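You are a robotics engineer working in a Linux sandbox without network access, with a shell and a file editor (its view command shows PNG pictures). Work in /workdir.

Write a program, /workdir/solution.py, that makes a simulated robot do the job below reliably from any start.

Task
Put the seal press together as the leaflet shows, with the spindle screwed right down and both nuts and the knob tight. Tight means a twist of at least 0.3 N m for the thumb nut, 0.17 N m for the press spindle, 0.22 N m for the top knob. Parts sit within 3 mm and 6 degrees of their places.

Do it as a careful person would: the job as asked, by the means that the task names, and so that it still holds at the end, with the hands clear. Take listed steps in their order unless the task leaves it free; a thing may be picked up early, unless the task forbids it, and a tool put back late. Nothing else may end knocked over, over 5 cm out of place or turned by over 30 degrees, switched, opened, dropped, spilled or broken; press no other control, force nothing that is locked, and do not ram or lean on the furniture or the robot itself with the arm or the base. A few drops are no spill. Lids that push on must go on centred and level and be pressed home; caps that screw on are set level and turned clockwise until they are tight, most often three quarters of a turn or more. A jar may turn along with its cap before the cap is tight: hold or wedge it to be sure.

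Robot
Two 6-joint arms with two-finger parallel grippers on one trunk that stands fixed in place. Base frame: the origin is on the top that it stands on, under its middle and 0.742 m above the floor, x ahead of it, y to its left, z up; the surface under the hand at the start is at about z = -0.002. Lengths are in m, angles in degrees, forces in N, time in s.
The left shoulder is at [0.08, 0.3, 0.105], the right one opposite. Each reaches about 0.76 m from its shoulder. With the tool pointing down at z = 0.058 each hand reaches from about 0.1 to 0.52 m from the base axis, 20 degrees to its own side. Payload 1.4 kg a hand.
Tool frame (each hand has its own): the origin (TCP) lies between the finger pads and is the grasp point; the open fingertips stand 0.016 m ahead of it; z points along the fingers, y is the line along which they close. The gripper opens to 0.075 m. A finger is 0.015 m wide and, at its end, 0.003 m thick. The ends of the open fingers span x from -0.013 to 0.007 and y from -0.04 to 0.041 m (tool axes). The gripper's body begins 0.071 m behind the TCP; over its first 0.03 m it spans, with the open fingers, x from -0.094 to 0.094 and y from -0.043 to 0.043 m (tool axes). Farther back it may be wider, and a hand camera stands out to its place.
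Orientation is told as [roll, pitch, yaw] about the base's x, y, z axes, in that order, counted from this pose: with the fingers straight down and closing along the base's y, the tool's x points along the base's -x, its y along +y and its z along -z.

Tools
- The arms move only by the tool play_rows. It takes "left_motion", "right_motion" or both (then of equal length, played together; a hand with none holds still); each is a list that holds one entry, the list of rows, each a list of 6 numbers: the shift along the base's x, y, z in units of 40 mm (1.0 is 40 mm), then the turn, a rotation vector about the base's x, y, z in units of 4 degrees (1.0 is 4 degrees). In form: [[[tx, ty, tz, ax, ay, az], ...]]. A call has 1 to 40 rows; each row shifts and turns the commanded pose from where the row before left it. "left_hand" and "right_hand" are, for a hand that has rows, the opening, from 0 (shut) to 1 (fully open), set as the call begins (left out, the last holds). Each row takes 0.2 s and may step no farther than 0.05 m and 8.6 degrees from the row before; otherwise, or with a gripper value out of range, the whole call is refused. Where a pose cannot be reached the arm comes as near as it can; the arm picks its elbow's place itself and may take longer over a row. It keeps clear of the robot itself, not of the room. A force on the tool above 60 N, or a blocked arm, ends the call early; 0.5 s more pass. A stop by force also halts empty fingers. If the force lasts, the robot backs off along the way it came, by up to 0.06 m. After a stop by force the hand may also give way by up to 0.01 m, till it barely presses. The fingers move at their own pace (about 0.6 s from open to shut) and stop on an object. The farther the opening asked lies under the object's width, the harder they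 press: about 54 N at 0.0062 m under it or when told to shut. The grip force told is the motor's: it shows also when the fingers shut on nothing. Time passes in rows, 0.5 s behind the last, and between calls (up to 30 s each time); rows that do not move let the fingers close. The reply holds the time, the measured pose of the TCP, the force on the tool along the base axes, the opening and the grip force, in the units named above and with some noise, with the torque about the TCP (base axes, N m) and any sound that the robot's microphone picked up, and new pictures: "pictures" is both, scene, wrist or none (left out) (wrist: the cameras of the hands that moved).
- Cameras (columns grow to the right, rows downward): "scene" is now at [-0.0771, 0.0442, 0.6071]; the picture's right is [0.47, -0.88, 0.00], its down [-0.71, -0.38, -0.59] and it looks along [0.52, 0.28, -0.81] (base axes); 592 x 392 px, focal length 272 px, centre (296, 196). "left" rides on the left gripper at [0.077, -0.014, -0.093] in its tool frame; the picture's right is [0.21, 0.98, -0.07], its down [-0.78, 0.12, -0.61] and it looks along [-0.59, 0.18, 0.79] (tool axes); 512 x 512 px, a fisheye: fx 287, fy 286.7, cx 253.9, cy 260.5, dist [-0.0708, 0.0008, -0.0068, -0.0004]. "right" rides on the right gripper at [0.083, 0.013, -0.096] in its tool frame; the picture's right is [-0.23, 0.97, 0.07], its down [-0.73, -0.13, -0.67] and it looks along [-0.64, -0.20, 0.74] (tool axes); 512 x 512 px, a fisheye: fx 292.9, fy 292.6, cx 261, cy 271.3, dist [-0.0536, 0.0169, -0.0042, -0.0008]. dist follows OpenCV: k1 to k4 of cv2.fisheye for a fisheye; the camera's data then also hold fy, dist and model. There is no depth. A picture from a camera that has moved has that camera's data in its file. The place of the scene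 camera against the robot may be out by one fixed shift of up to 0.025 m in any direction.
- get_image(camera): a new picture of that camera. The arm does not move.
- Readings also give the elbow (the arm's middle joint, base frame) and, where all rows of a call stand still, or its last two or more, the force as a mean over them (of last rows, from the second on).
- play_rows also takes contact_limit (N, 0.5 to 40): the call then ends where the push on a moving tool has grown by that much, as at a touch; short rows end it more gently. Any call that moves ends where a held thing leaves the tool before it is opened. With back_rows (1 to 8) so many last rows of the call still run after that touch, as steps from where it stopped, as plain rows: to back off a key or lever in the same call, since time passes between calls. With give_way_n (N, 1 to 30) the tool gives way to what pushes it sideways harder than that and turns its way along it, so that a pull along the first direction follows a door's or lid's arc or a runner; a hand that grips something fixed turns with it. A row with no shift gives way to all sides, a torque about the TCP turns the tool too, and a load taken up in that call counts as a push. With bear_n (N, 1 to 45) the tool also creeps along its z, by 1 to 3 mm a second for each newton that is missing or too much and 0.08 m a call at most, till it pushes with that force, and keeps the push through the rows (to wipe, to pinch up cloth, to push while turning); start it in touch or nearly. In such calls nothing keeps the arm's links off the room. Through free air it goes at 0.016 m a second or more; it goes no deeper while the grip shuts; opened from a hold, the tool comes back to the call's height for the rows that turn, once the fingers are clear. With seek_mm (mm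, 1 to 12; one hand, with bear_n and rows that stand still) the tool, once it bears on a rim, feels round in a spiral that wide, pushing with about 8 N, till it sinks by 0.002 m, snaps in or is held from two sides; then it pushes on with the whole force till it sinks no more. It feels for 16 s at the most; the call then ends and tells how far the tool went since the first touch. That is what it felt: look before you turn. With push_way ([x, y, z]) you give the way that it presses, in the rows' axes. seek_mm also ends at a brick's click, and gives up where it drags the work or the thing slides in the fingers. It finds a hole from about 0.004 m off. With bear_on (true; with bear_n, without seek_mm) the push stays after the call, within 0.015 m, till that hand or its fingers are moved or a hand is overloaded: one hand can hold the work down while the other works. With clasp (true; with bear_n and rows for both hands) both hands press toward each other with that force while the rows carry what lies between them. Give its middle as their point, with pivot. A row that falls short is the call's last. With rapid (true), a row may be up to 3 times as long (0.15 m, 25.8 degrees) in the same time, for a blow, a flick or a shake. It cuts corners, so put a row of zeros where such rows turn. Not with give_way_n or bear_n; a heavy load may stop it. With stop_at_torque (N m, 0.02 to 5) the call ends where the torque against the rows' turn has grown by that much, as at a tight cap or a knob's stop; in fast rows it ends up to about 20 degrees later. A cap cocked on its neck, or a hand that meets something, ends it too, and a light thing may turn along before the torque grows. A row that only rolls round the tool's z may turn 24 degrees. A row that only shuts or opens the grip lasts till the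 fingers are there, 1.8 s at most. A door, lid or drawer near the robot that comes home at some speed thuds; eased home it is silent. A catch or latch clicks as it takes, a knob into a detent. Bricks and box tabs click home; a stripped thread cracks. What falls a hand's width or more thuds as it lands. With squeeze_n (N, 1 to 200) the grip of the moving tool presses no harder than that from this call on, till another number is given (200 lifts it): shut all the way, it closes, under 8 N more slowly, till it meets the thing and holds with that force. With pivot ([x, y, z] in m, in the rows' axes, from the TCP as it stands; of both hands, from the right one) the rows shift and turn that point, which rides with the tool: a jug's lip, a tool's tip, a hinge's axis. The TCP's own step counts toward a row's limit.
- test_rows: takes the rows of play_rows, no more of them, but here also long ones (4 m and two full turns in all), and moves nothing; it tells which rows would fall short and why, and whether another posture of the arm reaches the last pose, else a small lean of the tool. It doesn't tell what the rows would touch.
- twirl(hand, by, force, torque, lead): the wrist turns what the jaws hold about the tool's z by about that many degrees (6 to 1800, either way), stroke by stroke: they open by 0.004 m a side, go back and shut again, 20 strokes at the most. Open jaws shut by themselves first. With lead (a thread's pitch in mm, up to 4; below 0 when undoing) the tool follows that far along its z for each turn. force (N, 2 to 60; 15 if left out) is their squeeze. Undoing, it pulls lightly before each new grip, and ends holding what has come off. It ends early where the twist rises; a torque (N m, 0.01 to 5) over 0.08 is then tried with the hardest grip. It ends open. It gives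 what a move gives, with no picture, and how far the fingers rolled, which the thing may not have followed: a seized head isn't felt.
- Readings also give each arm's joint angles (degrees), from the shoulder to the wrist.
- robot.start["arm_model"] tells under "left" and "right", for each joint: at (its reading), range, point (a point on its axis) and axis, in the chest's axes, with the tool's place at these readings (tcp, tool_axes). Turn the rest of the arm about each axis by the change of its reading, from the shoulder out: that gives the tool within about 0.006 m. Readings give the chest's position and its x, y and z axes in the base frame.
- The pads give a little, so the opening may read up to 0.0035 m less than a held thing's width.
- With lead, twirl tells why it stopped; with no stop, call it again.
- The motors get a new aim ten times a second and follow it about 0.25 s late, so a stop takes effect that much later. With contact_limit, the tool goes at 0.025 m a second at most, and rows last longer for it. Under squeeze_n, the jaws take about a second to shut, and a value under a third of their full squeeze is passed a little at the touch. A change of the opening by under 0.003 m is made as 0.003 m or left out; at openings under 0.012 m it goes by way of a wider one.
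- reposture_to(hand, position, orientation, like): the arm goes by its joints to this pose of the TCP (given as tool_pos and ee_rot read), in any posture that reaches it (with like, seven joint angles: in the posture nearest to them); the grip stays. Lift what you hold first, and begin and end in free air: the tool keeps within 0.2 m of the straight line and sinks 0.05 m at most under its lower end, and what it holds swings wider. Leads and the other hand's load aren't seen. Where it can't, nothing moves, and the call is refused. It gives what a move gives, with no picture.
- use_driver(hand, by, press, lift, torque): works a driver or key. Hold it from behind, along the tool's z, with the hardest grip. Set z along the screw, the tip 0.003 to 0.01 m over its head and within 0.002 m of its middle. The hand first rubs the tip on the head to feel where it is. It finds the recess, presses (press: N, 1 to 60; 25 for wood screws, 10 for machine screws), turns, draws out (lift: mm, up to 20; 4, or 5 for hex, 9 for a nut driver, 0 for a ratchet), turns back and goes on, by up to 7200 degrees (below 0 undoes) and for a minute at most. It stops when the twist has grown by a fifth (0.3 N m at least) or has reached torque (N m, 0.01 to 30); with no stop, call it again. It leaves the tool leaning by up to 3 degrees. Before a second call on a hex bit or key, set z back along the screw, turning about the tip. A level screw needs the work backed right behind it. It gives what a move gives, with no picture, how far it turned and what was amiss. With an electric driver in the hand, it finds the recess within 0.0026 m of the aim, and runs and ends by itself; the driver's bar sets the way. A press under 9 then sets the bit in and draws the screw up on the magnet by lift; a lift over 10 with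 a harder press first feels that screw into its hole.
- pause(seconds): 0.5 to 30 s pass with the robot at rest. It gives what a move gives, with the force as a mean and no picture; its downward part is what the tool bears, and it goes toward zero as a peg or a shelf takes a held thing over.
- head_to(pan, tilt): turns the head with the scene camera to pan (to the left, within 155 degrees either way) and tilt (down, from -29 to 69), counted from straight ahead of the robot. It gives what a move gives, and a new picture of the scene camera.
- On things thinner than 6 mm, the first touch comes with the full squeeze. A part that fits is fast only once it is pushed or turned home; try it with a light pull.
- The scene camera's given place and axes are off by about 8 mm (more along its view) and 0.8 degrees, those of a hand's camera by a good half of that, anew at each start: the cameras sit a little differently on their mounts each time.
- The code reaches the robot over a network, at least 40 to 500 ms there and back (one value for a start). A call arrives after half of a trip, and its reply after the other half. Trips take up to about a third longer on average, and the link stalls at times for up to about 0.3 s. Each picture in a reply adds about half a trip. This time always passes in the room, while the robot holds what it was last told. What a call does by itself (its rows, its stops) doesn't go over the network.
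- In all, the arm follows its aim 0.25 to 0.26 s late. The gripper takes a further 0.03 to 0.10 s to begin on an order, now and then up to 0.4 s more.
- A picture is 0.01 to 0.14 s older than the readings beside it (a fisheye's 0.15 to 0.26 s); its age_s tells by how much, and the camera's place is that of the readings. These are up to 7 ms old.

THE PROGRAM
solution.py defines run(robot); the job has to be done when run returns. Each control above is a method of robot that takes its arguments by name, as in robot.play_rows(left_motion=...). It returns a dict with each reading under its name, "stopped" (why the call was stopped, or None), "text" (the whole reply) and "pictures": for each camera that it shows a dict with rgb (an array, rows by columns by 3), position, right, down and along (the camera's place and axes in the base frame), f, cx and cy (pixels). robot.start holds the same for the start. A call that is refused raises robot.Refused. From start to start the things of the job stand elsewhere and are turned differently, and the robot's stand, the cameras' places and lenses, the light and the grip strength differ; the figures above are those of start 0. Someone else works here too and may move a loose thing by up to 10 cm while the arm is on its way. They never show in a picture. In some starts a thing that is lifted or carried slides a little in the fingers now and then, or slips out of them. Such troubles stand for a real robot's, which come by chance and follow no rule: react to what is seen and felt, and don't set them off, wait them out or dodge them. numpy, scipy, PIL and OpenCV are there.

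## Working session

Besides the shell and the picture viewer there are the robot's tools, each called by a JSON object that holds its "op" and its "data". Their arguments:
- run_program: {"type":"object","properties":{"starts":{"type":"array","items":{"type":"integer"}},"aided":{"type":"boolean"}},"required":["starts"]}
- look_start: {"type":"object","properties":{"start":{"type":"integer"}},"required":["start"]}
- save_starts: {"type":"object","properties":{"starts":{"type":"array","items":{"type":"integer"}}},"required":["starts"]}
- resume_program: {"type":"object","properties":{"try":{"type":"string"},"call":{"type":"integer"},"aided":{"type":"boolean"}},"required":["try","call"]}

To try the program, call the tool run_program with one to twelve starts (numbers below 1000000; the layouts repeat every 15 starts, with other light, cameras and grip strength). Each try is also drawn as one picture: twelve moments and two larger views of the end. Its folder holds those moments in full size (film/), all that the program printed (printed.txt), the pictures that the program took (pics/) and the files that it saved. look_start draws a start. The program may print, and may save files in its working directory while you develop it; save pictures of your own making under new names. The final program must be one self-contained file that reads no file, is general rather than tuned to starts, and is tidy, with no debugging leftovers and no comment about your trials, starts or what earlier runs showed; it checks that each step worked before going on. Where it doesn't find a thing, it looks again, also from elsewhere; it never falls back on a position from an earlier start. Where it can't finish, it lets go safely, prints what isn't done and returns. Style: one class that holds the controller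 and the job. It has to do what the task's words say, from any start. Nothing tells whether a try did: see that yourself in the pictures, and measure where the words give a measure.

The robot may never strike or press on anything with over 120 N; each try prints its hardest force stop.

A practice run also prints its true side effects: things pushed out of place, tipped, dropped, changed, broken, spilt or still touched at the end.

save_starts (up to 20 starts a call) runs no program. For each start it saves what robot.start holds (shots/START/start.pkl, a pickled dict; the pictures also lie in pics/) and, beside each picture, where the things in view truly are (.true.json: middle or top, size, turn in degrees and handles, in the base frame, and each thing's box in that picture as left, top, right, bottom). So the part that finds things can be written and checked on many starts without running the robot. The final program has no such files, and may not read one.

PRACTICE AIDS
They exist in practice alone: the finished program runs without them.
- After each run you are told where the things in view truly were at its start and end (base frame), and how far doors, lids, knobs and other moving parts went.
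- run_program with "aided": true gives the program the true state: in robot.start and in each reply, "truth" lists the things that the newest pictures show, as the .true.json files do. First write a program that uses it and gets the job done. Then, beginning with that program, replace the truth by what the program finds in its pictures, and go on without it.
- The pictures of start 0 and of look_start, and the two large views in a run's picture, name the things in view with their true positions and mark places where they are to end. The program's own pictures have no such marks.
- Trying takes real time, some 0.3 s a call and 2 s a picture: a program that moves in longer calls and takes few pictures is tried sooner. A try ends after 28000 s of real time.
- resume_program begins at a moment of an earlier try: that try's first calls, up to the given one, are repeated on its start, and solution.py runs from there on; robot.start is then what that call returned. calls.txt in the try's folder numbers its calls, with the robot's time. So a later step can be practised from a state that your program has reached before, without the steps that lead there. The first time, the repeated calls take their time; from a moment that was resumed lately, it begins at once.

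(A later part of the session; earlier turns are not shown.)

```bash
cd /workdir && cat build.sh && wc -l src/*.py && cat src/70_job.py
```

```text
#!/bin/bash
# build.sh [final]
cd /workdir
cat src/*.py > tmp/final.py
cat tmp/final.py tools/dev.py > tools/sol.py
if [ "$1" = final ]; then cp tmp/final.py solution.py; else cp tools/sol.py solution.py; fi
cd tools && python3 -c "import sol"
  126 src/10_geometry.py
   83 src/20_shapes.py
  127 src/30_fit.py
   75 src/35_detect.py
  106 src/40_arm.py
   28 src/45_parts.py
  349 src/50_core.py
  199 src/60_find.py
  468 src/70_job.py
 1561 total

    # ------------------------------------------------------------ choosing a grasp

    def grasp(self, kind, spins, tilts):
        """Poses of the tool on a part, in the part's axes."""
        height = PARTS[kind].grip * self.mm + 0.002 * np.abs(np.sin(2 * tilts)) * (np.abs(tilts) < 47 * DEG)
        return shift(z=height) @ turn(Z, spins) @ turn(Y, -tilts) @ DOWN @ shift(z=-0.008)

    def grasps(self, kind, place):
        """The grasps that come from above on a part at that place, with level jaws, and their tilts against its axis."""
        up = place[2, :3]
        spins = heading(up) + np.arange(24) * 15 * DEG if kind in ROUND else (0, np.pi)
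        spins, tilts = np.array(list(product(spins, np.arange(-24, 24) * 7.5 * DEG))).T
        grasps = self.grasp(kind, spins, tilts)
        good = (grasps[:, :3, 2] @ up < -np.cos(47 * DEG)) & (np.abs(grasps[:, :3, 1] @ up) < 0.2)
        return grasps[good], tilts[good]

    def rate(self, arm, tools, lifts, width, *spared):
        """A cost for each pose at which to grip or let go, coming from that far off."""
        low, high = self.posture(arm, tools), self.posture(arm, pose(position=lifts) @ tools)
        slack = np.minimum(joint_room(low), joint_room(high))
        cost = np.where(slack > 0, np.abs(low[:, 5]) + np.maximum(4 - slack / DEG, 0) / 2, np.inf)
        good = np.flatnonzero(slack > 0)
        if len(good):
            *obstacles, table = self.obstacles(arm, *spared)
            room = room_between(*self.body(arm, [*low[good], *high[good]], width), obstacles).reshape(2, -1).min(0)
            cost[good] += np.where(room > 0, np.maximum(0.012 - room, 0) / 0.003, np.inf)
            cost[good] += np.where(room_between(*self.body(arm, low[good], width), [table]) > -0.001, 0, np.inf)
        return cost

    def lifts(self, kind, places, grasps):
        """The way by which the hand comes and goes: along the fingers, but straight up from the spindle's block."""
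        standing = (places[..., 2, 2:3] > 0.7) & (kind == "spindle")
        return np.where(standing, 0.04 * Z, 0.035 * unit(0.5 * Z - (places @ grasps)[..., :3, 2]))

    def rate_grasps(self, arm, thing, places, grasps):
        width = PARTS[thing.kind].width * self.mm + 0.014
        return self.rate(arm, places @ grasps, self.lifts(thing.kind, places, grasps), width, thing)

    def seats(self, kind, x):
        """The poses, in the base's axes, in which a part may go home."""
        centre, spins = [x * self.mm, 0], np.arange(24) * 15 * DEG if kind in ROUND else np.array([0, np.pi])
        for host in self.things:
            if host.fitted and host.kind == HOSTS.get(kind):
                place = inverse(self.place(self.base)) @ self.place(host)
                centre, spins = carry(place, Z * 0.04)[:2], spins + wrap(heading(place[:, 0]), np.pi / 2)
        return shift(*centre, PARTS[kind].seat * self.mm) @ turn(Z, spins)

    def rate_seats(self, thing, seats, grasp):
        arm, part, tools = self.worker, PARTS[thing.kind], self.place(self.base) @ seats @ grasp
        cost = self.rate(arm, tools, Z * ((part.gates[0] - part.seat) * self.mm + 0.01), part.width * self.mm + 0.01, thing)
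        if part.pitch:
            return np.max([np.roll(cost, step) for step in range(9)], 0)
        return cost + 12 * norm((seats @ grasp @ arm.lens)[:, :2, 3])

    def choose_grasp(self, thing, place, x):
        """The best grasp by which the working arm can take a part at that place and also fit it, if there is one."""
        grasps, tilts = self.grasps(thing.kind, place)
        cost = self.rate_grasps(self.worker, thing, place, grasps) + np.abs(tilts) / (8 * DEG)
        seats, best, least = self.seats(thing.kind, x), None, np.inf
        while cost.min(initial=np.inf) < least:
            index = cost.argmin()
            total = cost[index] + self.rate_seats(thing, seats, grasps[index]).min()
            if total < least:
                best, least = grasps[index], total
            cost[tilts == tilts[index]] = np.inf
        return best

    # ------------------------------------------------------------ taking a part

    def seize(self, arm, thing, grasp):
        part, lift = PARTS[thing.kind], self.lifts(thing.kind, self.place(thing), grasp)
        self.travel(arm, self.posture(arm, shift(*lift) @ self.place(thing) @ grasp), FULL_OPENING)
        for share in (0.9, 0.6, 0.6):
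            self.settle(arm, shift(*share * lift) @ self.place(thing) @ grasp, -unit(lift))
            self.expect(thing, self.place(thing), (2, 2, 1, 0.3, 0.3, 1))
            if not self.sight(thing, self.look(arm)):
                raise RuntimeError(f"the {thing.kind} is not where it was")
            if share < 0.9 and norm(np.cross(unit(lift), (self.tool(arm) - self.place(thing) @ grasp)[:3, 3])) < 0.003:
                break
        self.grip(arm, part.width * self.mm + 0.014)
        self.slide(arm, self.place(thing) @ grasp, 0.15)
        place = self.place(thing)
        if (self.tool(arm) - place @ grasp)[2, 3] > 0.004:
            raise RuntimeError(f"the fingers met something at the {thing.kind}")
        self.grip(arm, 0, part.squeeze)
        hold, planned = inverse(self.tool(arm)) @ place, inverse(grasp)
        pivot = Z * part.grip * self.mm
        rotation = (turn(Y, gap(grasp, inverse(hold))[4] * -1) @ planned)[:3, :3]
        arm.held = thing
        self.expect(thing, self.tool(arm) @ pose(rotation, carry(hold, pivot) * [1, 0, 1] - rotation @ pivot), np.zeros(6))
        self.check_grip(arm)

    def take(self, arm, thing, grasp):
        self.seize(arm, thing, grasp)
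        self.slide(arm, shift(*self.lifts(thing.kind, self.place(thing), grasp)) @ self.tool(arm))
        arm.aim = arm.joints
        self.sight_load(arm, self.look(arm))

    def holds(self, arm):
        return abs(arm.width + 0.0012 - PARTS[arm.held.kind].width * self.mm) < 0.004

    def check_grip(self, arm):
        if not self.holds(arm):
            raise RuntimeError(f"the {arm.held.kind} is not in the fingers")

    def sight_load(self, arm, picture):
        """Finds how the part sits in the fingers, also if it has slid."""
        self.check_grip(arm)
        for spread in ((0.7, 0.7, 0.7, 0.5, 0.5 if arm.held.kind in ROUND else 1.5, 0.5), (4, 1, 4, 1, 5, 1)):
            self.expect(arm.held, self.place(arm.held), spread)
            if self.sight(arm.held, picture) is not False:
                return
        raise RuntimeError(f"the {arm.held.kind} sits badly in the fingers")

    def let_go(self, arm, fitted, lift=0.04):
        thing, place = arm.held, self.place(arm.held)
        self.grip(arm, arm.width + 0.012)
        arm.held, thing.fitted = None, fitted
        self.expect(thing, place, (1.5, 1.5, 1.5, 1, 1, 1))
        self.rise(arm, lift)

    # ------------------------------------------------------------ getting a part to where it can be taken

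    def free_places(self, arm, thing, face):
        """Places near the base where an arm might lay a part down on that face, the handiest first."""
        spins, *spots = np.array(list(product(np.arange(0, 360, 30) * DEG, *[np.arange(-0.3, 0.31, 0.025)] * 2))).T
        places = self.resting(thing.kind, face, self.middle(self.base) + np.c_[(*spots, 0 * spins)], spins)
        working, own = (norm(places[:, :2, 3] - side.foot[:2]) for side in (self.worker, arm))
        good = (np.hypot(*spots) < 0.32) & (np.abs(working - 0.33) < 0.14) & (own < 0.52) & (places[:, 0, 3] > 0.08)
        points = carry(places[good], np.vstack([part.points[::12] for part in SHAPES[thing.kind]]) * self.size)
        room = room_between(points, 0, self.obstacles(arm, thing)[:-1])
        cost = np.abs(working - 0.33)[good] + 0.3 * norm(places[good, :3, 3] - self.middle(thing)) - 10 * room
        return places[good][np.argsort(np.where(room > 0.012, cost, np.inf))[:min(np.count_nonzero(room > 0.012), 200)]]

    def places_for(self, arm, thing, places, grasp):
        """Those of the places at which that grasp can let go from above."""
        places = places[(places @ grasp)[:, 2, 2] < -np.cos(47 * DEG)]
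        cost = self.rate_grasps(arm, thing, places, grasp) + np.arange(len(places)) / 50 if len(places) else np.zeros(0)
        return places[np.argsort(cost)[:np.isfinite(cost).sum()]]

    def put_down(self, arm, place):
        spot = inverse(self.place(self.base)) @ place
        self.travel(arm, np.clip(self.posture(arm, self.hand_for(arm, shift(z=0.025) @ spot)), *LIMITS))
        self.check_grip(arm)
        self.hover(arm, shift(z=0.008) @ spot, 0.005, 0)
        self.sink(arm, spot[2, 3] - 0.008)
        self.let_go(arm, False)

    def staging(self, thing, x):
        """An arm, a grasp and a place on the table that bring a part nearer to being taken for fitting, if there are any."""
        place = self.place(thing)
        grasps, tilts = self.grasps(thing.kind, place)
        upside_down = place[2, 2] < -0.7
        for arm in (self.worker, self.other(self.worker)):
            cost = self.rate_grasps(arm, thing, place, grasps) + np.abs(tilts) / (15 * DEG)
            places = self.free_places(arm, thing, 90 if upside_down or thing.kind == "spindle" else 0)
            for index in np.argsort(cost)[:min(np.isfinite(cost).sum(), 6)]:
                for goal in self.places_for(arm, thing, places, grasps[index])[:8]:
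                    if upside_down or self.choose_grasp(thing, goal, x) is not None:
                        return arm, grasps[index], goal
        return None

    def rake(self, thing):
        """Draws a part toward the nearer arm, with the shut fingers hooked over its far edge."""
        arm, place = self.arm_for(self.middle(thing)), self.place(thing)
        ends = (0,) if thing.kind in ROUND else (-0.045, 0.045)
        ends, veers, beyond, tilts, rolls = np.array(list(product(
            ends, (-0.5, 0, 0.5), (0.025, 0.035, 0.05, 0.065), np.arange(0, 56, 11) * DEG, np.array([-90, 0, 90]) * DEG))).T
        hooks = carry(place, ends[:, None] * X)
        frames = shift(*hooks[:, :2].T, self.mean[self.table_slot][0] + 0.007) @ turn(Z, heading(hooks - arm.foot) + veers)
        tools = frames @ shift(beyond) @ turn(Y, -tilts) @ turn(Z, rolls) @ DOWN @ shift(z=-0.014)
        pulls = -frames[:, :3, 0] * (0.03 + beyond[:, None])
        cost = self.rate(arm, tools, 0.045 * Z, 0) + self.rate(arm, tools, pulls, 0, thing) + 4 * tilts + np.abs(veers)
        cost -= 100 * room_between((hooks + 0.01 * Z + pulls)[:, None], 0.03, self.obstacles(arm, thing)[:-1])
        best = cost.argmin()
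        if not np.isfinite(cost[best]):
            raise RuntimeError(f"the {thing.kind} is out of reach")
        self.travel(arm, self.posture(arm, shift(z=0.045) @ tools[best]), 0)
        self.slide(arm, tools[best], 0.2)
        self.slide(arm, shift(*pulls[best]) @ tools[best], 0.15)
        self.rise(arm, 0.045)

    def fetch(self, thing, x):
        """Takes a part into the working hand so that it can be fitted."""
        for _ in range(8):
            self.locate(thing)
            grasp = self.choose_grasp(thing, self.place(thing), x)
            if grasp is not None:
                return self.take(self.worker, thing, grasp)
            arm, grasp, goal = self.staging(thing, x) or (None,) * 3
            if arm is None:
                self.rake(thing)
            else:
                self.train(arm)
                self.sight_all(self.view(arm, self.middle(thing), 0.09))
                self.take(arm, thing, grasp)
                self.put_down(arm, goal)
        raise RuntimeError(f"the {thing.kind} can't be taken")

    # ------------------------------------------------------------ fitting a part

    def hand_for(self, arm, spot):
        """The pose of the tool that puts what it holds at a pose given in the base's axes."""
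        return self.place(self.base) @ spot @ inverse(self.place(arm.held)) @ self.tool(arm)

    def spot(self, thing):
        return inverse(self.place(self.base)) @ self.place(thing)

    def hover(self, arm, spot, tolerance, looks):
        """Brings the held part to a pose given in the base's axes."""
        for attempt in range(looks + 2):
            self.settle(arm, self.hand_for(arm, spot))
            if attempt < looks:
                picture = self.look(arm)
                self.sight_load(arm, picture)
                self.sight_all(picture, 0.22)
            miss = gap(spot, self.spot(arm.held))
            if norm(miss[:2]) + (0 if arm.held.kind in ROUND else 0.03 * abs(miss[5])) < tolerance * (1 + attempt / 4):
                break
        arm.friction = self.reply[arm.hand + "_force"][2]

    def push(self, arm):
        """How hard the hand presses down, beyond what it read in free air."""
        return self.reply[arm.hand + "_force"][2] - arm.friction

    def lower(self, arm, height, stride=0.08):
        """Aims the held part straight at a height over the base's foot, and tells how far it stays above that."""
        aim = self.tool(arm, arm.aim)
        lead = aim[2, 3] - self.tool(arm)[2, 3]
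        self.slide(arm, shift(z=height - self.spot(arm.held)[2, 3] - lead) @ aim, stride)
        return self.spot(arm.held)[2, 3] - height

    def sink(self, arm, goal, step=0.002):
        """Lowers the held part step by step to a height, and tells whether nothing held it up."""
        start = self.spot(arm.held)[2, 3]
        heights = np.linspace(start, goal, max(int((start - goal) / step), 0) + 2)[1:]
        return all(self.lower(arm, height, 25 * step) < 0.003 and self.push(arm) < 6 for height in heights)

    def stir(self, arm, radius, twist):
        """Moves the held part round in a small circle and to and fro about its axis."""
        phase = np.linspace(0, 2 * np.pi, 10)[1:]
        size = np.r_[np.ones(8), 0] * radius
        centre = shift(*self.middle(arm.held))
        moves = shift(size * np.cos(phase), size * np.sin(phase)) @ centre @ turn(Z, twist * np.sin(phase)) @ inverse(centre)
        self.follow(arm, self.posture(arm, moves @ self.tool(arm, arm.aim)))

    def pass_gate(self, arm, seat, gate):
        """Gets the held part past a rim at that height, by light taps round where the cameras show it."""
        for attempt, offset in enumerate(SEARCH):
            self.hover(arm, shift(*offset, gate + 0.004 - seat[2, 3]) @ seat, 0.7 * MM, (2, 1, 0, 0)[attempt % 4])
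            self.sink(arm, gate - 0.005)
            if self.spot(arm.held)[2, 3] > gate - 0.003:
                self.stir(arm, 0.8 * MM, (8 if arm.held.kind == "fly arm" else 1) * DEG)
                self.sink(arm, gate - 0.005)
            if self.spot(arm.held)[2, 3] < gate - 0.003:
                return
            self.lower(arm, gate + 0.004)
            arm.aim = arm.joints
        raise RuntimeError(f"the {arm.held.kind} does not go on")

    def push_home(self, arm, seat):
        for _ in range(4):
            if self.sink(arm, seat[2, 3] + 0.003, 0.006):
                self.sink(arm, seat[2, 3] - 0.005)
            if self.spot(arm.held)[2, 3] < seat[2, 3] + 0.002:
                return
            self.stir(arm, 0.8 * MM, 1 * DEG)
        raise RuntimeError(f"the {arm.held.kind} does not go home")

    def fit(self, thing, x):
        arm, part, seats = self.worker, PARTS[thing.kind], self.seats(thing.kind, x)
        seat = seats[self.rate_seats(thing, seats, inverse(self.place(thing)) @ self.tool(arm)).argmin()]
        above = shift(z=(part.gates[0] - part.seat) * self.mm + 0.012) @ seat
        self.travel(arm, np.clip(self.posture(arm, self.hand_for(arm, above)), *LIMITS))
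        picture = self.look(arm)
        self.sight_load(arm, picture)
        self.sight_all(picture, 0.22)
        if part.pitch:
            self.start_thread(arm, seat, part.gates[0] * self.mm)
        else:
            for gate in part.gates:
                self.pass_gate(arm, seat, gate * self.mm)
            self.push_home(arm, seat)
        self.let_go(arm, True, 0.03)

    # ------------------------------------------------------------ screwing

    def arc(self, arm, thing, tool, angles):
        """Postures that turn a pose of the tool about a part's axis, and follow its thread."""
        centre = shift(*self.place(thing)[:3, 3])
        lead = shift(z=angles * PARTS[thing.kind].pitch * MM / (2 * np.pi))
        return self.posture(arm, lead @ centre @ turn(Z, angles) @ inverse(centre) @ tool)

    def sweep(self, arm, thing, tool):
        """The angles, falling, through which that pose of the tool can be turned about a part."""
        angles = np.arange(48, -49, -1) * 5 * DEG
        postures = self.arc(arm, thing, tool, angles)
        room = room_between(*self.body(arm, postures, PARTS[thing.kind].width * self.mm + 0.012), self.obstacles(arm, thing))
        bad = (joint_room(postures) < DEG) | (room < 0.001) | (norm(np.gradient(postures, axis=0)) > 15 * DEG)
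        run = np.cumsum(bad)
        return angles[(run == run[48]) & ~bad & ~bad[48]]

    def stroke(self, arm, thing, tool, angles, stride=1.7, **options):
        return self.follow(arm, spread_rows([arm.aim, *self.arc(arm, thing, tool, angles)], stride), rapid=True, **options)

    def is_fast(self, arm):
        """Pulls lightly on the held part."""
        rest = self.spot(arm.held)[2, 3]
        for lift in np.arange(1, 8, 1.5) * MM:
            self.lower(arm, rest + lift)
            if self.push(arm) < -12:
                self.lower(arm, rest)
                return True
        return False

    def start_thread(self, arm, seat, gate):
        """Sets the held part on its thread and turns it till a light pull shows that it has caught."""
        thing = arm.held
        for offset in SEARCH:
            self.hover(arm, shift(*offset, gate + 0.004 - seat[2, 3]) @ seat, 0.7 * MM, 2)
            self.sink(arm, seat[2, 3])
            tool = self.tool(arm, arm.aim)
            angles = self.sweep(arm, thing, tool)
            self.stroke(arm, thing, tool, np.r_[0, angles[angles < 0]], 1, stop_at_torque=0.25)
            if self.is_fast(arm):
                return
            self.lower(arm, gate + 0.004)
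            arm.aim = arm.joints
        raise RuntimeError(f"the {thing.kind} does not catch its thread")

    def screw_down(self, thing):
        """Turns a part that has caught its thread, stroke by stroke, till it is tight."""
        arm, part = self.worker, PARTS[thing.kind]
        upright = shift(*self.place(thing)[:3, 3]) @ turn(Z, heading(self.middle(thing) - arm.foot))
        spins, tilts = np.array(list(product((0, -70, 70), (0, 6, 12, 18, 24, 30)))).T * DEG
        options = [(tool, self.sweep(arm, thing, tool), tilt) for tool, tilt in zip(upright @ self.grasp(thing.kind, spins, tilts), tilts)]
        tool, angles, _ = max(options, key=lambda option: len(option[1]) - option[2] / (2 * DEG))
        opening = part.width * self.mm + 0.012
        self.travel(arm, np.clip(self.posture(arm, tool @ shift(z=-0.03)), *LIMITS), opening)
        self.slide(arm, tool, 0.2)
        now, turned, drags, tight = 0, 0, [0.05], False
        while turned < 10 * 2 * np.pi and not tight:
            self.stroke(arm, thing, tool, angles[angles >= now][::-1])
            arm.aim = arm.joints
            self.grip(arm, 0, 25)
            start = heading(self.tool(arm)[:, 1])
            free = self.stroke(arm, thing, tool, angles, stop_at_torque=0.2)
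            drags += [self.twist(arm)] * free
            self.grip(arm, opening)
            swept = (start - heading(self.tool(arm)[:, 1]) + 0.2) % (2 * np.pi) - 0.2
            now, turned = angles[0] - swept, turned + max(swept, 3)
            tool = shift(z=-swept * part.pitch * MM / (2 * np.pi)) @ tool
            if not free:
                now, tight = self.tighten(thing, tool, now, angles, np.median(drags) + part.twist)
        self.slide(arm, self.tool(arm) @ shift(z=-0.03))
        if not tight:
            raise RuntimeError(f"the {thing.kind} does not get tight")

    def twist(self, arm):
        return self.reply[arm.hand + "_ft_torque"][2]

    def tighten(self, thing, tool, now, angles, needed):
        """Turns on in small steps with the hardest grip, till the twist is well over what is needed or the pads slip.
        Tells the angle reached and whether the part is tight."""
        arm, start, twists = self.worker, min(angles[0], angles.mean() + 25 * DEG), []
        self.stroke(arm, thing, tool, np.linspace(now, start, 12))
        arm.aim = arm.joints
        self.grip(arm, 0)
        for now in angles[angles < start][:14]:
            self.follow(arm, self.arc(arm, thing, tool, np.array([now])))
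            twists.append(self.twist(arm) - needed)
            if np.count_nonzero(np.array(twists) > 0.25) > 1 or twists[-1] > 0.4:
                break
        self.grip(arm, arm.width + 0.013)
        return now, max(twists) > 0.08

    def find_square(self, spindle):
        """Learns how the square of the spindle has come to stand."""
        vote = 0
        for roll in (-60, -20, 20, 60):
            picture = self.view(self.worker, self.middle(spindle), 0.05, roll * DEG, 15 * DEG)
            self.sight_all(picture)
            vote += square_vote(picture, rescaled(inverse(self.camera(picture)) @ self.place(spindle), 1 / self.size))
        self.expect(spindle, self.place(spindle) @ turn(Z, np.angle(vote) / 4), (0.3, 0.3, 0.5, 0.2, 0.2, 0))

    # ------------------------------------------------------------ the job

    def height_on_seat(self, thing, x):
        """How far above its seat the cameras show a part to sit, or None if it isn't on there."""
        part, seats = PARTS[thing.kind], self.seats(thing.kind, x)
        if thing.rest is None or norm((self.spot(thing) - seats[0])[:2, 3]) > 0.02:
            return None
        spot, thing.fitted, thing.found = self.spot(thing), True, True
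        seat = seats[norm(gap(spot, seats)[:, 3:]).argmin()]
        heights = sorted(np.arange(0, part.gates[0] - part.seat, 4) * self.mm, key=lambda height: abs(seat[2, 3] + height - spot[2, 3]))
        for roll in (0, 60, -60):
            picture = self.view(self.worker, self.middle(thing), 0.05, roll * DEG, 15 * DEG)
            self.sight(self.base, picture)
            for height in dict.fromkeys([*heights[:4], 0]):
                self.expect(thing, self.place(self.base) @ shift(z=height) @ seat, (1, 1, 2, 1, 1, 1.5))
                if self.sight(thing, picture):
                    return (self.spot(thing) - seat)[2, 3]
        thing.fitted = thing.found = False
        self.expect(thing, self.place(self.base) @ shift(seat[0, 3]), np.zeros(6))
        return None

    def recover(self):
        """Frees the hands after any trouble: lays down what they hold, and lifts them."""
        for arm in self.arms:
            thing, arm.aim = arm.held, arm.joints
            if thing and arm.width > 0.008:
                with suppress(RuntimeError):
                    spot, grasp = self.spot(thing), inverse(self.place(thing)) @ self.tool(arm)
                    self.rise(arm, max(0.12 * self.size * (norm(spot[:2, 3]) < 0.08) - spot[2, 3], 0.02))
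                    places = self.free_places(arm, thing, 90 if thing.kind == "spindle" else 0)
                    for place in self.places_for(arm, thing, places, grasp)[:1]:
                        self.put_down(arm, place)
            if arm.held:
                self.let_go(arm, False)
                thing.found = False
                self.expect(thing, shift(z=-self.spot(thing)[2, 3]) @ self.place(thing), np.zeros(6))
            elif self.clearance(arm, [arm.joints], self.obstacles(arm))[0] < 0.015:
                self.grip(arm, arm.width + 0.012)
                self.rise(arm, 0.04)

    def step(self, kind, x):
        """Fits one part, and begins anew after any trouble."""
        thing = min((thing for thing in self.kit if thing.kind == kind and not thing.fitted),
                    key=lambda thing: 1 if thing.rest is None else norm(self.middle(thing) - self.middle(self.base)))
        for attempt in range(8):
            try:
                if self.height_on_seat(thing, x) is None:
                    self.fetch(thing, x)
                    self.fit(thing, x)
                    if PARTS[kind].pitch and self.height_on_seat(thing, x) is None:
                        raise RuntimeError(f"the {kind} has not stayed on its thread")
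                if PARTS[kind].pitch:
                    self.screw_down(thing)
                    self.expect(thing, self.place(self.base) @ self.seats(kind, x)[0], (1, 1, 2, 0.3, 0.3, 0))
                height = self.height_on_seat(thing, x)
                if height is None or height > 0.003:
                    raise RuntimeError(f"the {kind} does not sit home")
                if kind == "spindle":
                    self.find_square(thing)
                return
            except RuntimeError as trouble:
                print(f"Trouble: {trouble}.")
                self.recover()
        raise RuntimeError(f"the {kind} could not be fitted")

    def work(self):
        try:
            if self.worker is None:
                self.survey()
            for step in STEPS[len(self.done):]:
                self.step(*step)
                self.done.append(step)
            print("The seal press is put together.")
        except RuntimeError as trouble:
            print(f"Stopped: {trouble}. Not fitted:", ", ".join(kind for kind, _ in STEPS[len(self.done):]))
        for arm in self.arms:
            with suppress(RuntimeError):
                self.park(arm)


def run(robot):
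    SealPress(robot).work()
```

```bash
cd /workdir && cat src/50_core.py
```

```text
# ---------------------------------------------------------------- the controller and the job

class SealPress:
    """Trouble that a step can't get over is raised as RuntimeError."""

    def __init__(self, robot):
        self.robot, self.reply = robot, robot.start
        self.mean, self.doubt = np.zeros(0), np.zeros((0, 0))
        self.size_slot, self.table_slot = self.unknown([0.05], 1), self.unknown([0.006], -0.003)
        self.head = Record(shift=self.unknown([0.014] * 3), mount=self.unknown([0.008, 0.008, 0.012] + [0.8 * DEG] * 3))
        self.arms = [self.new_arm(hand) for hand in HANDS]
        *self.kit, self.stand_in = (Record(kind=kind, slot=self.unknown(np.zeros(6)), rest=None, found=False, fitted=False)
                                    for kind in (*KIT, None))
        self.base, self.worker = self.kit[0], None
        self.done, self.backdrop, self.furniture = [], [], list(NECK)
        for arm in self.arms:
            x, y = arm.foot[:2] / MM
            self.furniture += [box("robot", 76, 204, -20, 22, x, y, 20), lathe("robot", [(48, 0), (48, 70)], x, y, 12),
                               lathe("robot", [(62, 70), (62, 145)], x, y, 12)]

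    # ------------------------------------------------------------ the estimate (an iterated Kalman filter)

    def unknown(self, spread, value=0):
        slot = slice(len(self.mean), len(self.mean) + len(spread))
        self.mean, self.doubt = np.pad(self.mean, (0, len(spread))), np.pad(self.doubt, (0, len(spread)))
        self.forget(slot, spread)
        self.mean[slot] = value
        return slot

    def forget(self, slot, spread, kept=0.0):
        self.mean[slot] *= kept
        self.doubt[slot] *= kept
        self.doubt[:, slot] *= kept
        self.doubt[slot, slot] += (1 - kept ** 2) * np.diag(np.square(spread))

    def linearise(self, function):
        values = function(self.mean + np.eye(len(self.mean) + 1, len(self.mean), -1) * 1e-6)
        return values[0], (values[1:] - values[0]).T / 1e-6

    def learn(self, miss, noise, gate=np.inf):
        """Takes in that miss(state) is zero within the noise, unless that is too unlikely."""
        before = self.mean
        for _ in range(3):
            value, slopes = self.linearise(miss)
            value = value + slopes @ (before - self.mean)
            expected = slopes @ self.doubt @ slopes.T + noise
            gain = np.linalg.solve(expected, slopes @ self.doubt).T
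            self.mean = before - gain @ value
        self.surprise = value @ np.linalg.solve(expected, value)
        if self.surprise > gate:
            self.mean = before
            return False
        rest = np.eye(len(before)) - gain @ slopes
        self.doubt = rest @ self.doubt @ rest.T + gain @ noise @ gain.T
        return True

    @property
    def size(self):
        return self.mean[self.size_slot][0]

    @property
    def mm(self):
        """One millimetre of the shapes, at the size of this kit."""
        return self.size * MM

    @property
    def things(self):
        """All that has been seen. A thing that isn't found any more counts as lying where it last was."""
        return [thing for thing in self.kit if thing.rest is not None]

    def new_arm(self, hand):
        told = told_tool(self.reply, hand)
        foot = np.array(self.reply["chest position"]) + [*self.reply["arm_model"][hand]["point"][0][:2], 0]
        joints = solve_joints(shift(*-foot) @ told)
        arm = Record(hand=hand, foot=foot, joints=joints, aim=joints, side=np.zeros(6), held=None, width=FULL_OPENING,
                     lens=inverse(told) @ told_camera(self.reply["pictures"][hand]), lessons=0,
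                     parking=PARKING * [np.sign(foot[1]), 1, 1, 1, 1, 1],
                     offset=self.unknown(np.array([0.7, 1, 1, 5, 1.5, 1.5]) * DEG), shift=self.unknown([0.03] * 3),
                     give=self.unknown(np.array([0, 0.08, 0.15, 0.5, 1, 0]) * DEG, np.array([0, 0.07, 0.2, 0.7, 1.5, 0]) * DEG),
                     play=self.unknown([0.07 * DEG] * 6), drift=self.unknown([0.12 * DEG] * 6),
                     mount=self.unknown([0.004] * 3 + [0.45 * DEG] * 3))
        home = skeleton(HOME)[-1][:3, 3] + foot
        self.learn(lambda state: self.tool(arm, HOME, state)[..., :3, 3] - home, np.eye(3) * 0.005 ** 2)
        return arm

    def joint_errors(self, arm, joints, state):
        return (state[..., arm.offset] + state[..., arm.drift] + state[..., arm.give] * weight_torques(joints)
                - state[..., arm.play] * arm.side)

    def links(self, arm, joints, state):
        foot = pose(position=arm.foot + state[..., arm.shift])
        return [foot @ frame for frame in skeleton(joints + self.joint_errors(arm, joints, state))]

    def tool(self, arm, joints=None, state=None):
        """Where the tool truly is when the joints read so."""
        return self.links(arm, arm.joints if joints is None else joints, self.mean if state is None else state)[-1]

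    def posture(self, arm, tool):
        """What the joints have to read for the tool truly to be there."""
        joints = solve_joints(shift(*-arm.foot - self.mean[arm.shift]) @ tool)
        return joints - self.joint_errors(arm, joints - self.mean[arm.offset], self.mean)

    def camera(self, picture, state=None):
        state, arm = self.mean if state is None else state, picture["arm"]
        if arm is None:
            return pose(position=state[..., self.head.shift]) @ nudge(told_camera(picture), state[..., self.head.mount])
        return nudge(self.tool(arm, picture["joints"], state) @ arm.lens, state[..., arm.mount])

    def support(self, thing, state):
        """The frame that a thing moves with: a hand's, the base's or the table's."""
        for arm in self.arms:
            if arm.held is thing:
                return self.tool(arm, state=state)
        return self.place(self.base, state) if thing.fitted else shift(z=state[..., self.table_slot][..., 0])

    def place(self, thing, state=None):
        state = self.mean if state is None else state
        return self.support(thing, state) @ nudge(thing.rest, state[..., thing.slot])

    def expect(self, thing, place, spread):
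        """From now on the thing is thought to be there, give or take spread (mm and degrees, in its support's axes)."""
        thing.rest = inverse(self.support(thing, self.mean)) @ place
        self.forget(thing.slot, np.zeros(6))
        back, pivot = thing.rest[:3, :3].T, Z * MIDDLES[thing.kind]
        steps = np.block([[back, np.cross(pivot, back.T).T], [0 * back, back]]) * spread * ([MM] * 3 + [DEG] * 3)
        self.doubt[thing.slot, thing.slot] = steps @ steps.T

    def middle(self, thing):
        return carry(self.place(thing), Z * MIDDLES[thing.kind] * self.size)

    def solids(self, things):
        return [part for thing in things for part in moved(SHAPES[thing.kind], self.place(thing), self.size)]

    def leaflet_and_wall(self):
        return self.backdrop and moved(self.backdrop, self.place(self.base))

    # ------------------------------------------------------------ looking

    def fingers(self, arm):
        return [part for side, shape in FINGERS.items() for part in moved(shape, shift(y=side * arm.width / 2))]

    def limbs(self, arm, joints):
        frames = self.links(arm, joints, self.mean)
        return [part for link, shape in LIMBS.items() for part in moved(shape, frames[link])]

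    def develop(self, shot, arm=None):
        """A picture with its linear light and the mask of what the lens and the hand leave free."""
        light = cv2.GaussianBlur((shot["rgb"].astype(np.float32) / 160) ** 2.2, (0, 0), 0.7)
        picture = dict(shot, arm=arm, light=light, joints=arm and arm.joints)
        picture["lit"] = np.pad(np.ones(np.subtract(light.shape[:2], 6), np.uint8), 3)
        if arm:
            rim = turn(Z, np.arange(90) * 4 * DEG) @ turn(Y, 63 * DEG)
            picture["lit"] &= cv2.fillConvexPoly(0 * picture["lit"], project(picture, rim[:, :3, 2]).astype(np.int32), 1)
        picture["free"] = picture["lit"].copy()
        for other in self.arms:
            shape = moved(self.fingers(arm) + PALM, self.tool(arm)) if other is arm else self.limbs(other, other.joints)
            blot(picture["free"], picture, shape, inverse(self.camera(picture)))
        return picture

    def look(self, arm):
        self.follow(arm, [arm.aim], pictures="wrist")
        return self.develop(self.reply["pictures"][arm.hand], arm)

    def sight_fingers(self, picture):
        """Learns how the camera sits on the hand."""
        arm = picture["arm"]

        def view(state):
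            return inverse(nudge(arm.lens, state[..., arm.mount]))
        fit = self.match(picture, self.fingers(arm), view, picture["lit"])
        if fit and fit.score > 0.55:
            self.learn(lambda state: gap(fit.frame, view(state)), self.fit_noise(fit, 0.004) * 3, 40)

    def match(self, picture, shape, view, free, around=()):
        """The best fit of a shape near where view(state) expects it in the camera's axes."""
        frame = prior = view(self.mean)
        slopes = self.linearise(lambda state: gap(prior, view(state)))[1]
        doubt = slopes @ self.doubt @ slopes.T + np.diag(np.square([0.3 * MM] * 3 + [0.15 * DEG] * 3))
        marks, random = outline(shape, inverse(prior)[:3, 3], around), np.random.default_rng(0)
        edges = find_edges(picture, marks, prior, 2, free)
        if edges is None:
            return None
        blur = np.sqrt(np.percentile(((edges.slopes @ doubt) * edges.slopes).sum(1), 80))
        shares, reaches = ((2, 0.4, 0.1), (8, 5, 3)) if blur > 4 else ((2,), (4, 3))
        for share in shares:
            steps = random.multivariate_normal(np.zeros(6), share * doubt, int(np.clip(share * blur ** 2 / 2, 3 * len(shares), 60)))
            steps[0] = 0
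            fits = [fit_outline(picture, marks, nudge(frame, step), prior, 4 * doubt, reaches, free) for step in steps]
            if not any(fits):
                return None
            frame = max(filter(None, fits), key=lambda fit: fit.support.sum() * fit.score).frame
            marks = outline(shape, inverse(frame)[:3, 3], around)
        return fit_outline(picture, marks, frame, prior, 9 * doubt, (3, 2, 2), free)

    @staticmethod
    def fit_noise(fit, size_error):
        sight = inverse(fit.frame)[:3, 3] * size_error
        noise = 2 * np.linalg.inv(fit.knowledge + np.eye(6)) + np.diag(np.square([0.1 * MM] * 3 + [0.05 * DEG] * 3))
        noise[:3, :3] += np.outer(sight, sight)
        return noise

    def view_of(self, thing, picture):
        """For a state, the pose in the camera's axes that a thing of size 1 would need to look like this one."""
        return lambda state: rescaled(inverse(self.camera(picture, state)) @ self.place(thing, state), 1 / state[..., self.size_slot])

    def take_in(self, thing, picture, fit):
        view, noise = self.view_of(thing, picture), self.fit_noise(fit, 0.008 if thing.kind in ROUND else 0.002)
        return self.learn(lambda state: gap(fit.frame, view(state)), noise, 40)

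    def sight(self, thing, picture):
        """Looks for a thing where it is expected and learns from it. Tells whether it is there, or None if it is hidden."""
        others = self.solids(other for other in self.kit if other.found and other is not thing) + self.leaflet_and_wall()
        around = moved(others, rescaled(inverse(self.place(thing)), 1 / self.size), 1 / self.size)
        fit = self.match(picture, SHAPES[thing.kind], self.view_of(thing, picture), picture["free"], around)
        if fit is None or fit.shown < 0.3 or fit.length.sum() < (40 if picture["arm"] else 20):
            return None
        return bool(fit.score > 0.8 * FAINT.get(thing.kind, 0.7)) and self.take_in(thing, picture, fit)

    def sight_parts(self, picture, reach=0.3):
        """Sights what lies near the camera. A loose thing that isn't at its place no longer counts as found."""
        eye, held = self.camera(picture)[:3, 3], picture["arm"] and picture["arm"].held
        for thing in self.kit[1:]:
            if thing.found and thing is not held and norm(self.middle(thing) - eye) < reach:
                thing.found = self.sight(thing, picture) is not False or thing.fitted

    def sight_all(self, picture, reach=0.3):
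        if norm(self.middle(self.base) - self.camera(picture)[:3, 3]) < reach + 0.15:
            self.sight(self.base, picture)
        self.sight_parts(picture, reach)

    # ------------------------------------------------------------ moving

    def call(self, name, **arguments):
        try:
            self.reply = getattr(self.robot, name)(**arguments)
        except self.robot.Refused as refusal:
            raise RuntimeError(f"the robot refused a call ({refusal})") from refusal
        for arm in self.arms:
            joints = solve_joints(shift(*-arm.foot) @ told_tool(self.reply, arm.hand)) - PLAY * arm.side
            if norm(joints - arm.joints) > 0.1 * DEG:
                self.forget(arm.drift, [0.12 * DEG] * 6, 0.85 * np.exp(-norm(joints - arm.joints)))
            arm.joints, arm.width = joints, self.reply[arm.hand + "_grip_width"]

    def follow(self, arm, path, opening=None, **options):
        """Plays one row for each posture. A joint that turns back is sent across its dead band at once."""
        aims = [arm.aim + DEAD_BAND * arm.side]
        for joints in path:
            arm.side = np.clip(arm.side + (joints - arm.aim) / (0.04 * DEG), -1, 1)
            arm.aim = joints
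            aims.append(joints + DEAD_BAND * arm.side)
        tools = skeleton(np.array(aims))[-1]
        turns = Rotation.from_matrix((tools[1:] @ inverse(tools[:-1]))[:, :3, :3]).as_rotvec()
        rows = []
        for row in np.c_[np.diff(tools[:, :3, 3], axis=0) / 0.04, turns / (4 * DEG)]:
            count = int(max(norm(row[:3]) / 1.24, norm(row[3:]) / 2.14) / (3 if options.get("rapid") else 1)) + 1
            rows += [(row / count).tolist()] * count
        if opening is not None:
            options[arm.hand + "_hand"] = float(np.clip(opening / FULL_OPENING, 0, 1))
        for first in range(0, len(rows), 40):
            self.call("play_rows", **{arm.hand + "_motion": [rows[first:first + 40]]}, **options)
            if self.reply["stopped"]:
                arm.aim = arm.joints
                return False
        return True

    def line(self, arm, goal, stride=0.3):
        """Postures along the straight way from the present aim to a pose of the tool."""
        start = self.tool(arm, arm.aim)
        corners = self.posture(arm, nudge(start, np.linspace(0, 1, 7)[1:, None] * gap(start, goal)))
        return spread_rows([arm.aim, *np.clip(corners, *LIMITS)], stride)

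    def slide(self, arm, goal, stride=0.3, **options):
        return self.follow(arm, self.line(arm, goal, stride), **options)

    def rise(self, arm, height, stride=0.3):
        self.slide(arm, shift(z=height) @ self.tool(arm), stride)
        arm.aim = arm.joints

    def grip(self, arm, opening, squeeze=200):
        self.follow(arm, [arm.aim], opening, squeeze_n=squeeze)

    def body(self, arm, path, width):
        """Beads that cover the arm at each posture, and their radii."""
        frames = self.links(arm, np.asarray(path), self.mean)
        finger_beads = FINGER_BEADS + [0, width / 2, 0, 0]
        lens = nudge(arm.lens, self.mean[arm.mount]) @ shift(z=-0.008)
        groups = {**ARM_BEADS, 6: np.vstack([HAND_BEADS, finger_beads, finger_beads * [1, -1, 1, 1], [*lens[:3, 3], 0.019]])}
        return (np.concatenate([carry(frames[link], group[:, :3]) for link, group in groups.items()], 1),
                np.concatenate([group[:, 3] for group in groups.values()]))

    def obstacles(self, arm, *spared):
        """The solids that an arm has to keep off while the other is parked; the table is the last."""
        things = (thing for thing in self.things if not any(thing is free for free in (arm.held, *spared)))
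        other = self.other(arm)
        return [*self.furniture, *self.leaflet_and_wall(), *self.limbs(other, other.parking), *self.solids(things),
                *moved(TABLE, shift(z=self.mean[self.table_slot][0]))]

    def other(self, arm):
        return self.arms[arm is self.arms[0]]

    def clearance(self, arm, path, obstacles, width=None):
        points, radii = self.body(arm, path, arm.width if width is None else width)
        if arm.held:
            load = np.vstack([part.points[::9] for part in self.solids([arm.held])])
            load = carry(self.tool(arm, np.asarray(path)) @ inverse(self.tool(arm)), load)
            points, radii = np.concatenate([points, load], 1), np.pad(radii, (0, load.shape[1]))
        return room_between(points, radii, obstacles)

    def travel(self, arm, goal, opening=None):
        """Goes to a posture by the shortest of some ways that keeps well clear of everything."""
        if goal is not arm.parking:
            self.park(self.other(arm))
        start, obstacles, width = arm.aim, self.obstacles(arm), max(arm.width, opening or 0)
        routes = [[start, goal]]
        for height, radius in product((0.24, 0.3, 0.36, 0.42), (0.5, 0.36, 0.27, 0.18)):
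            first, second = hoist(start, height, radius), hoist(goal, height, radius)
            routes += [[start, *stops, goal] for stops in ([first], [second], [first, second])
                       if joint_room(np.array(stops)).min() > -DEG]
        best, best_spare = None, -np.inf
        for route in sorted(routes, key=lambda route: norm(np.diff(route, axis=0)[:, :4]).sum()):
            path = np.vstack([start, spread_rows(route, 0.35)])
            room = self.clearance(arm, path, obstacles, width)
            along = np.arange(len(path)) * 0.002
            wanted = np.minimum(0.025, np.minimum(0.7 * room[0] + along, 0.7 * room[-1] + along[::-1]))
            spare = (room - wanted)[1:].min()
            if spare > best_spare:
                best, best_spare = route, spare
            if spare >= 0:
                break
        if best_spare < -0.02:
            raise RuntimeError("no clear way for the arm")
        arrived = self.follow(arm, spread_rows(best), opening)
        arm.aim = arm.joints
        if not arrived or np.abs(arm.joints - goal).max() > 6 * DEG:
            raise RuntimeError(f"the {arm.hand} arm did not arrive ({self.reply['stopped']})")

    def park(self, arm):
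        if np.abs(arm.joints - arm.parking).max() > 6 * DEG:
            self.travel(arm, arm.parking)

    def settle(self, arm, goal, way=-Z):
        """Goes to a pose nearby so that every joint ends ready to move on along way, without slack."""
        joints, onward = self.posture(arm, np.array([goal, shift(*0.01 * way) @ goal]))
        side = np.where(np.abs(onward - joints) > 0.1 * DEG, np.sign(onward - joints), np.where(arm.side < 0, -1, 1))
        back = joints - side * 1.5 * DEAD_BAND
        self.follow(arm, np.clip([*spread_rows([arm.aim, back], 0.4), back, (back + joints) / 2, joints], *LIMITS))
        arm.aim = arm.joints
```

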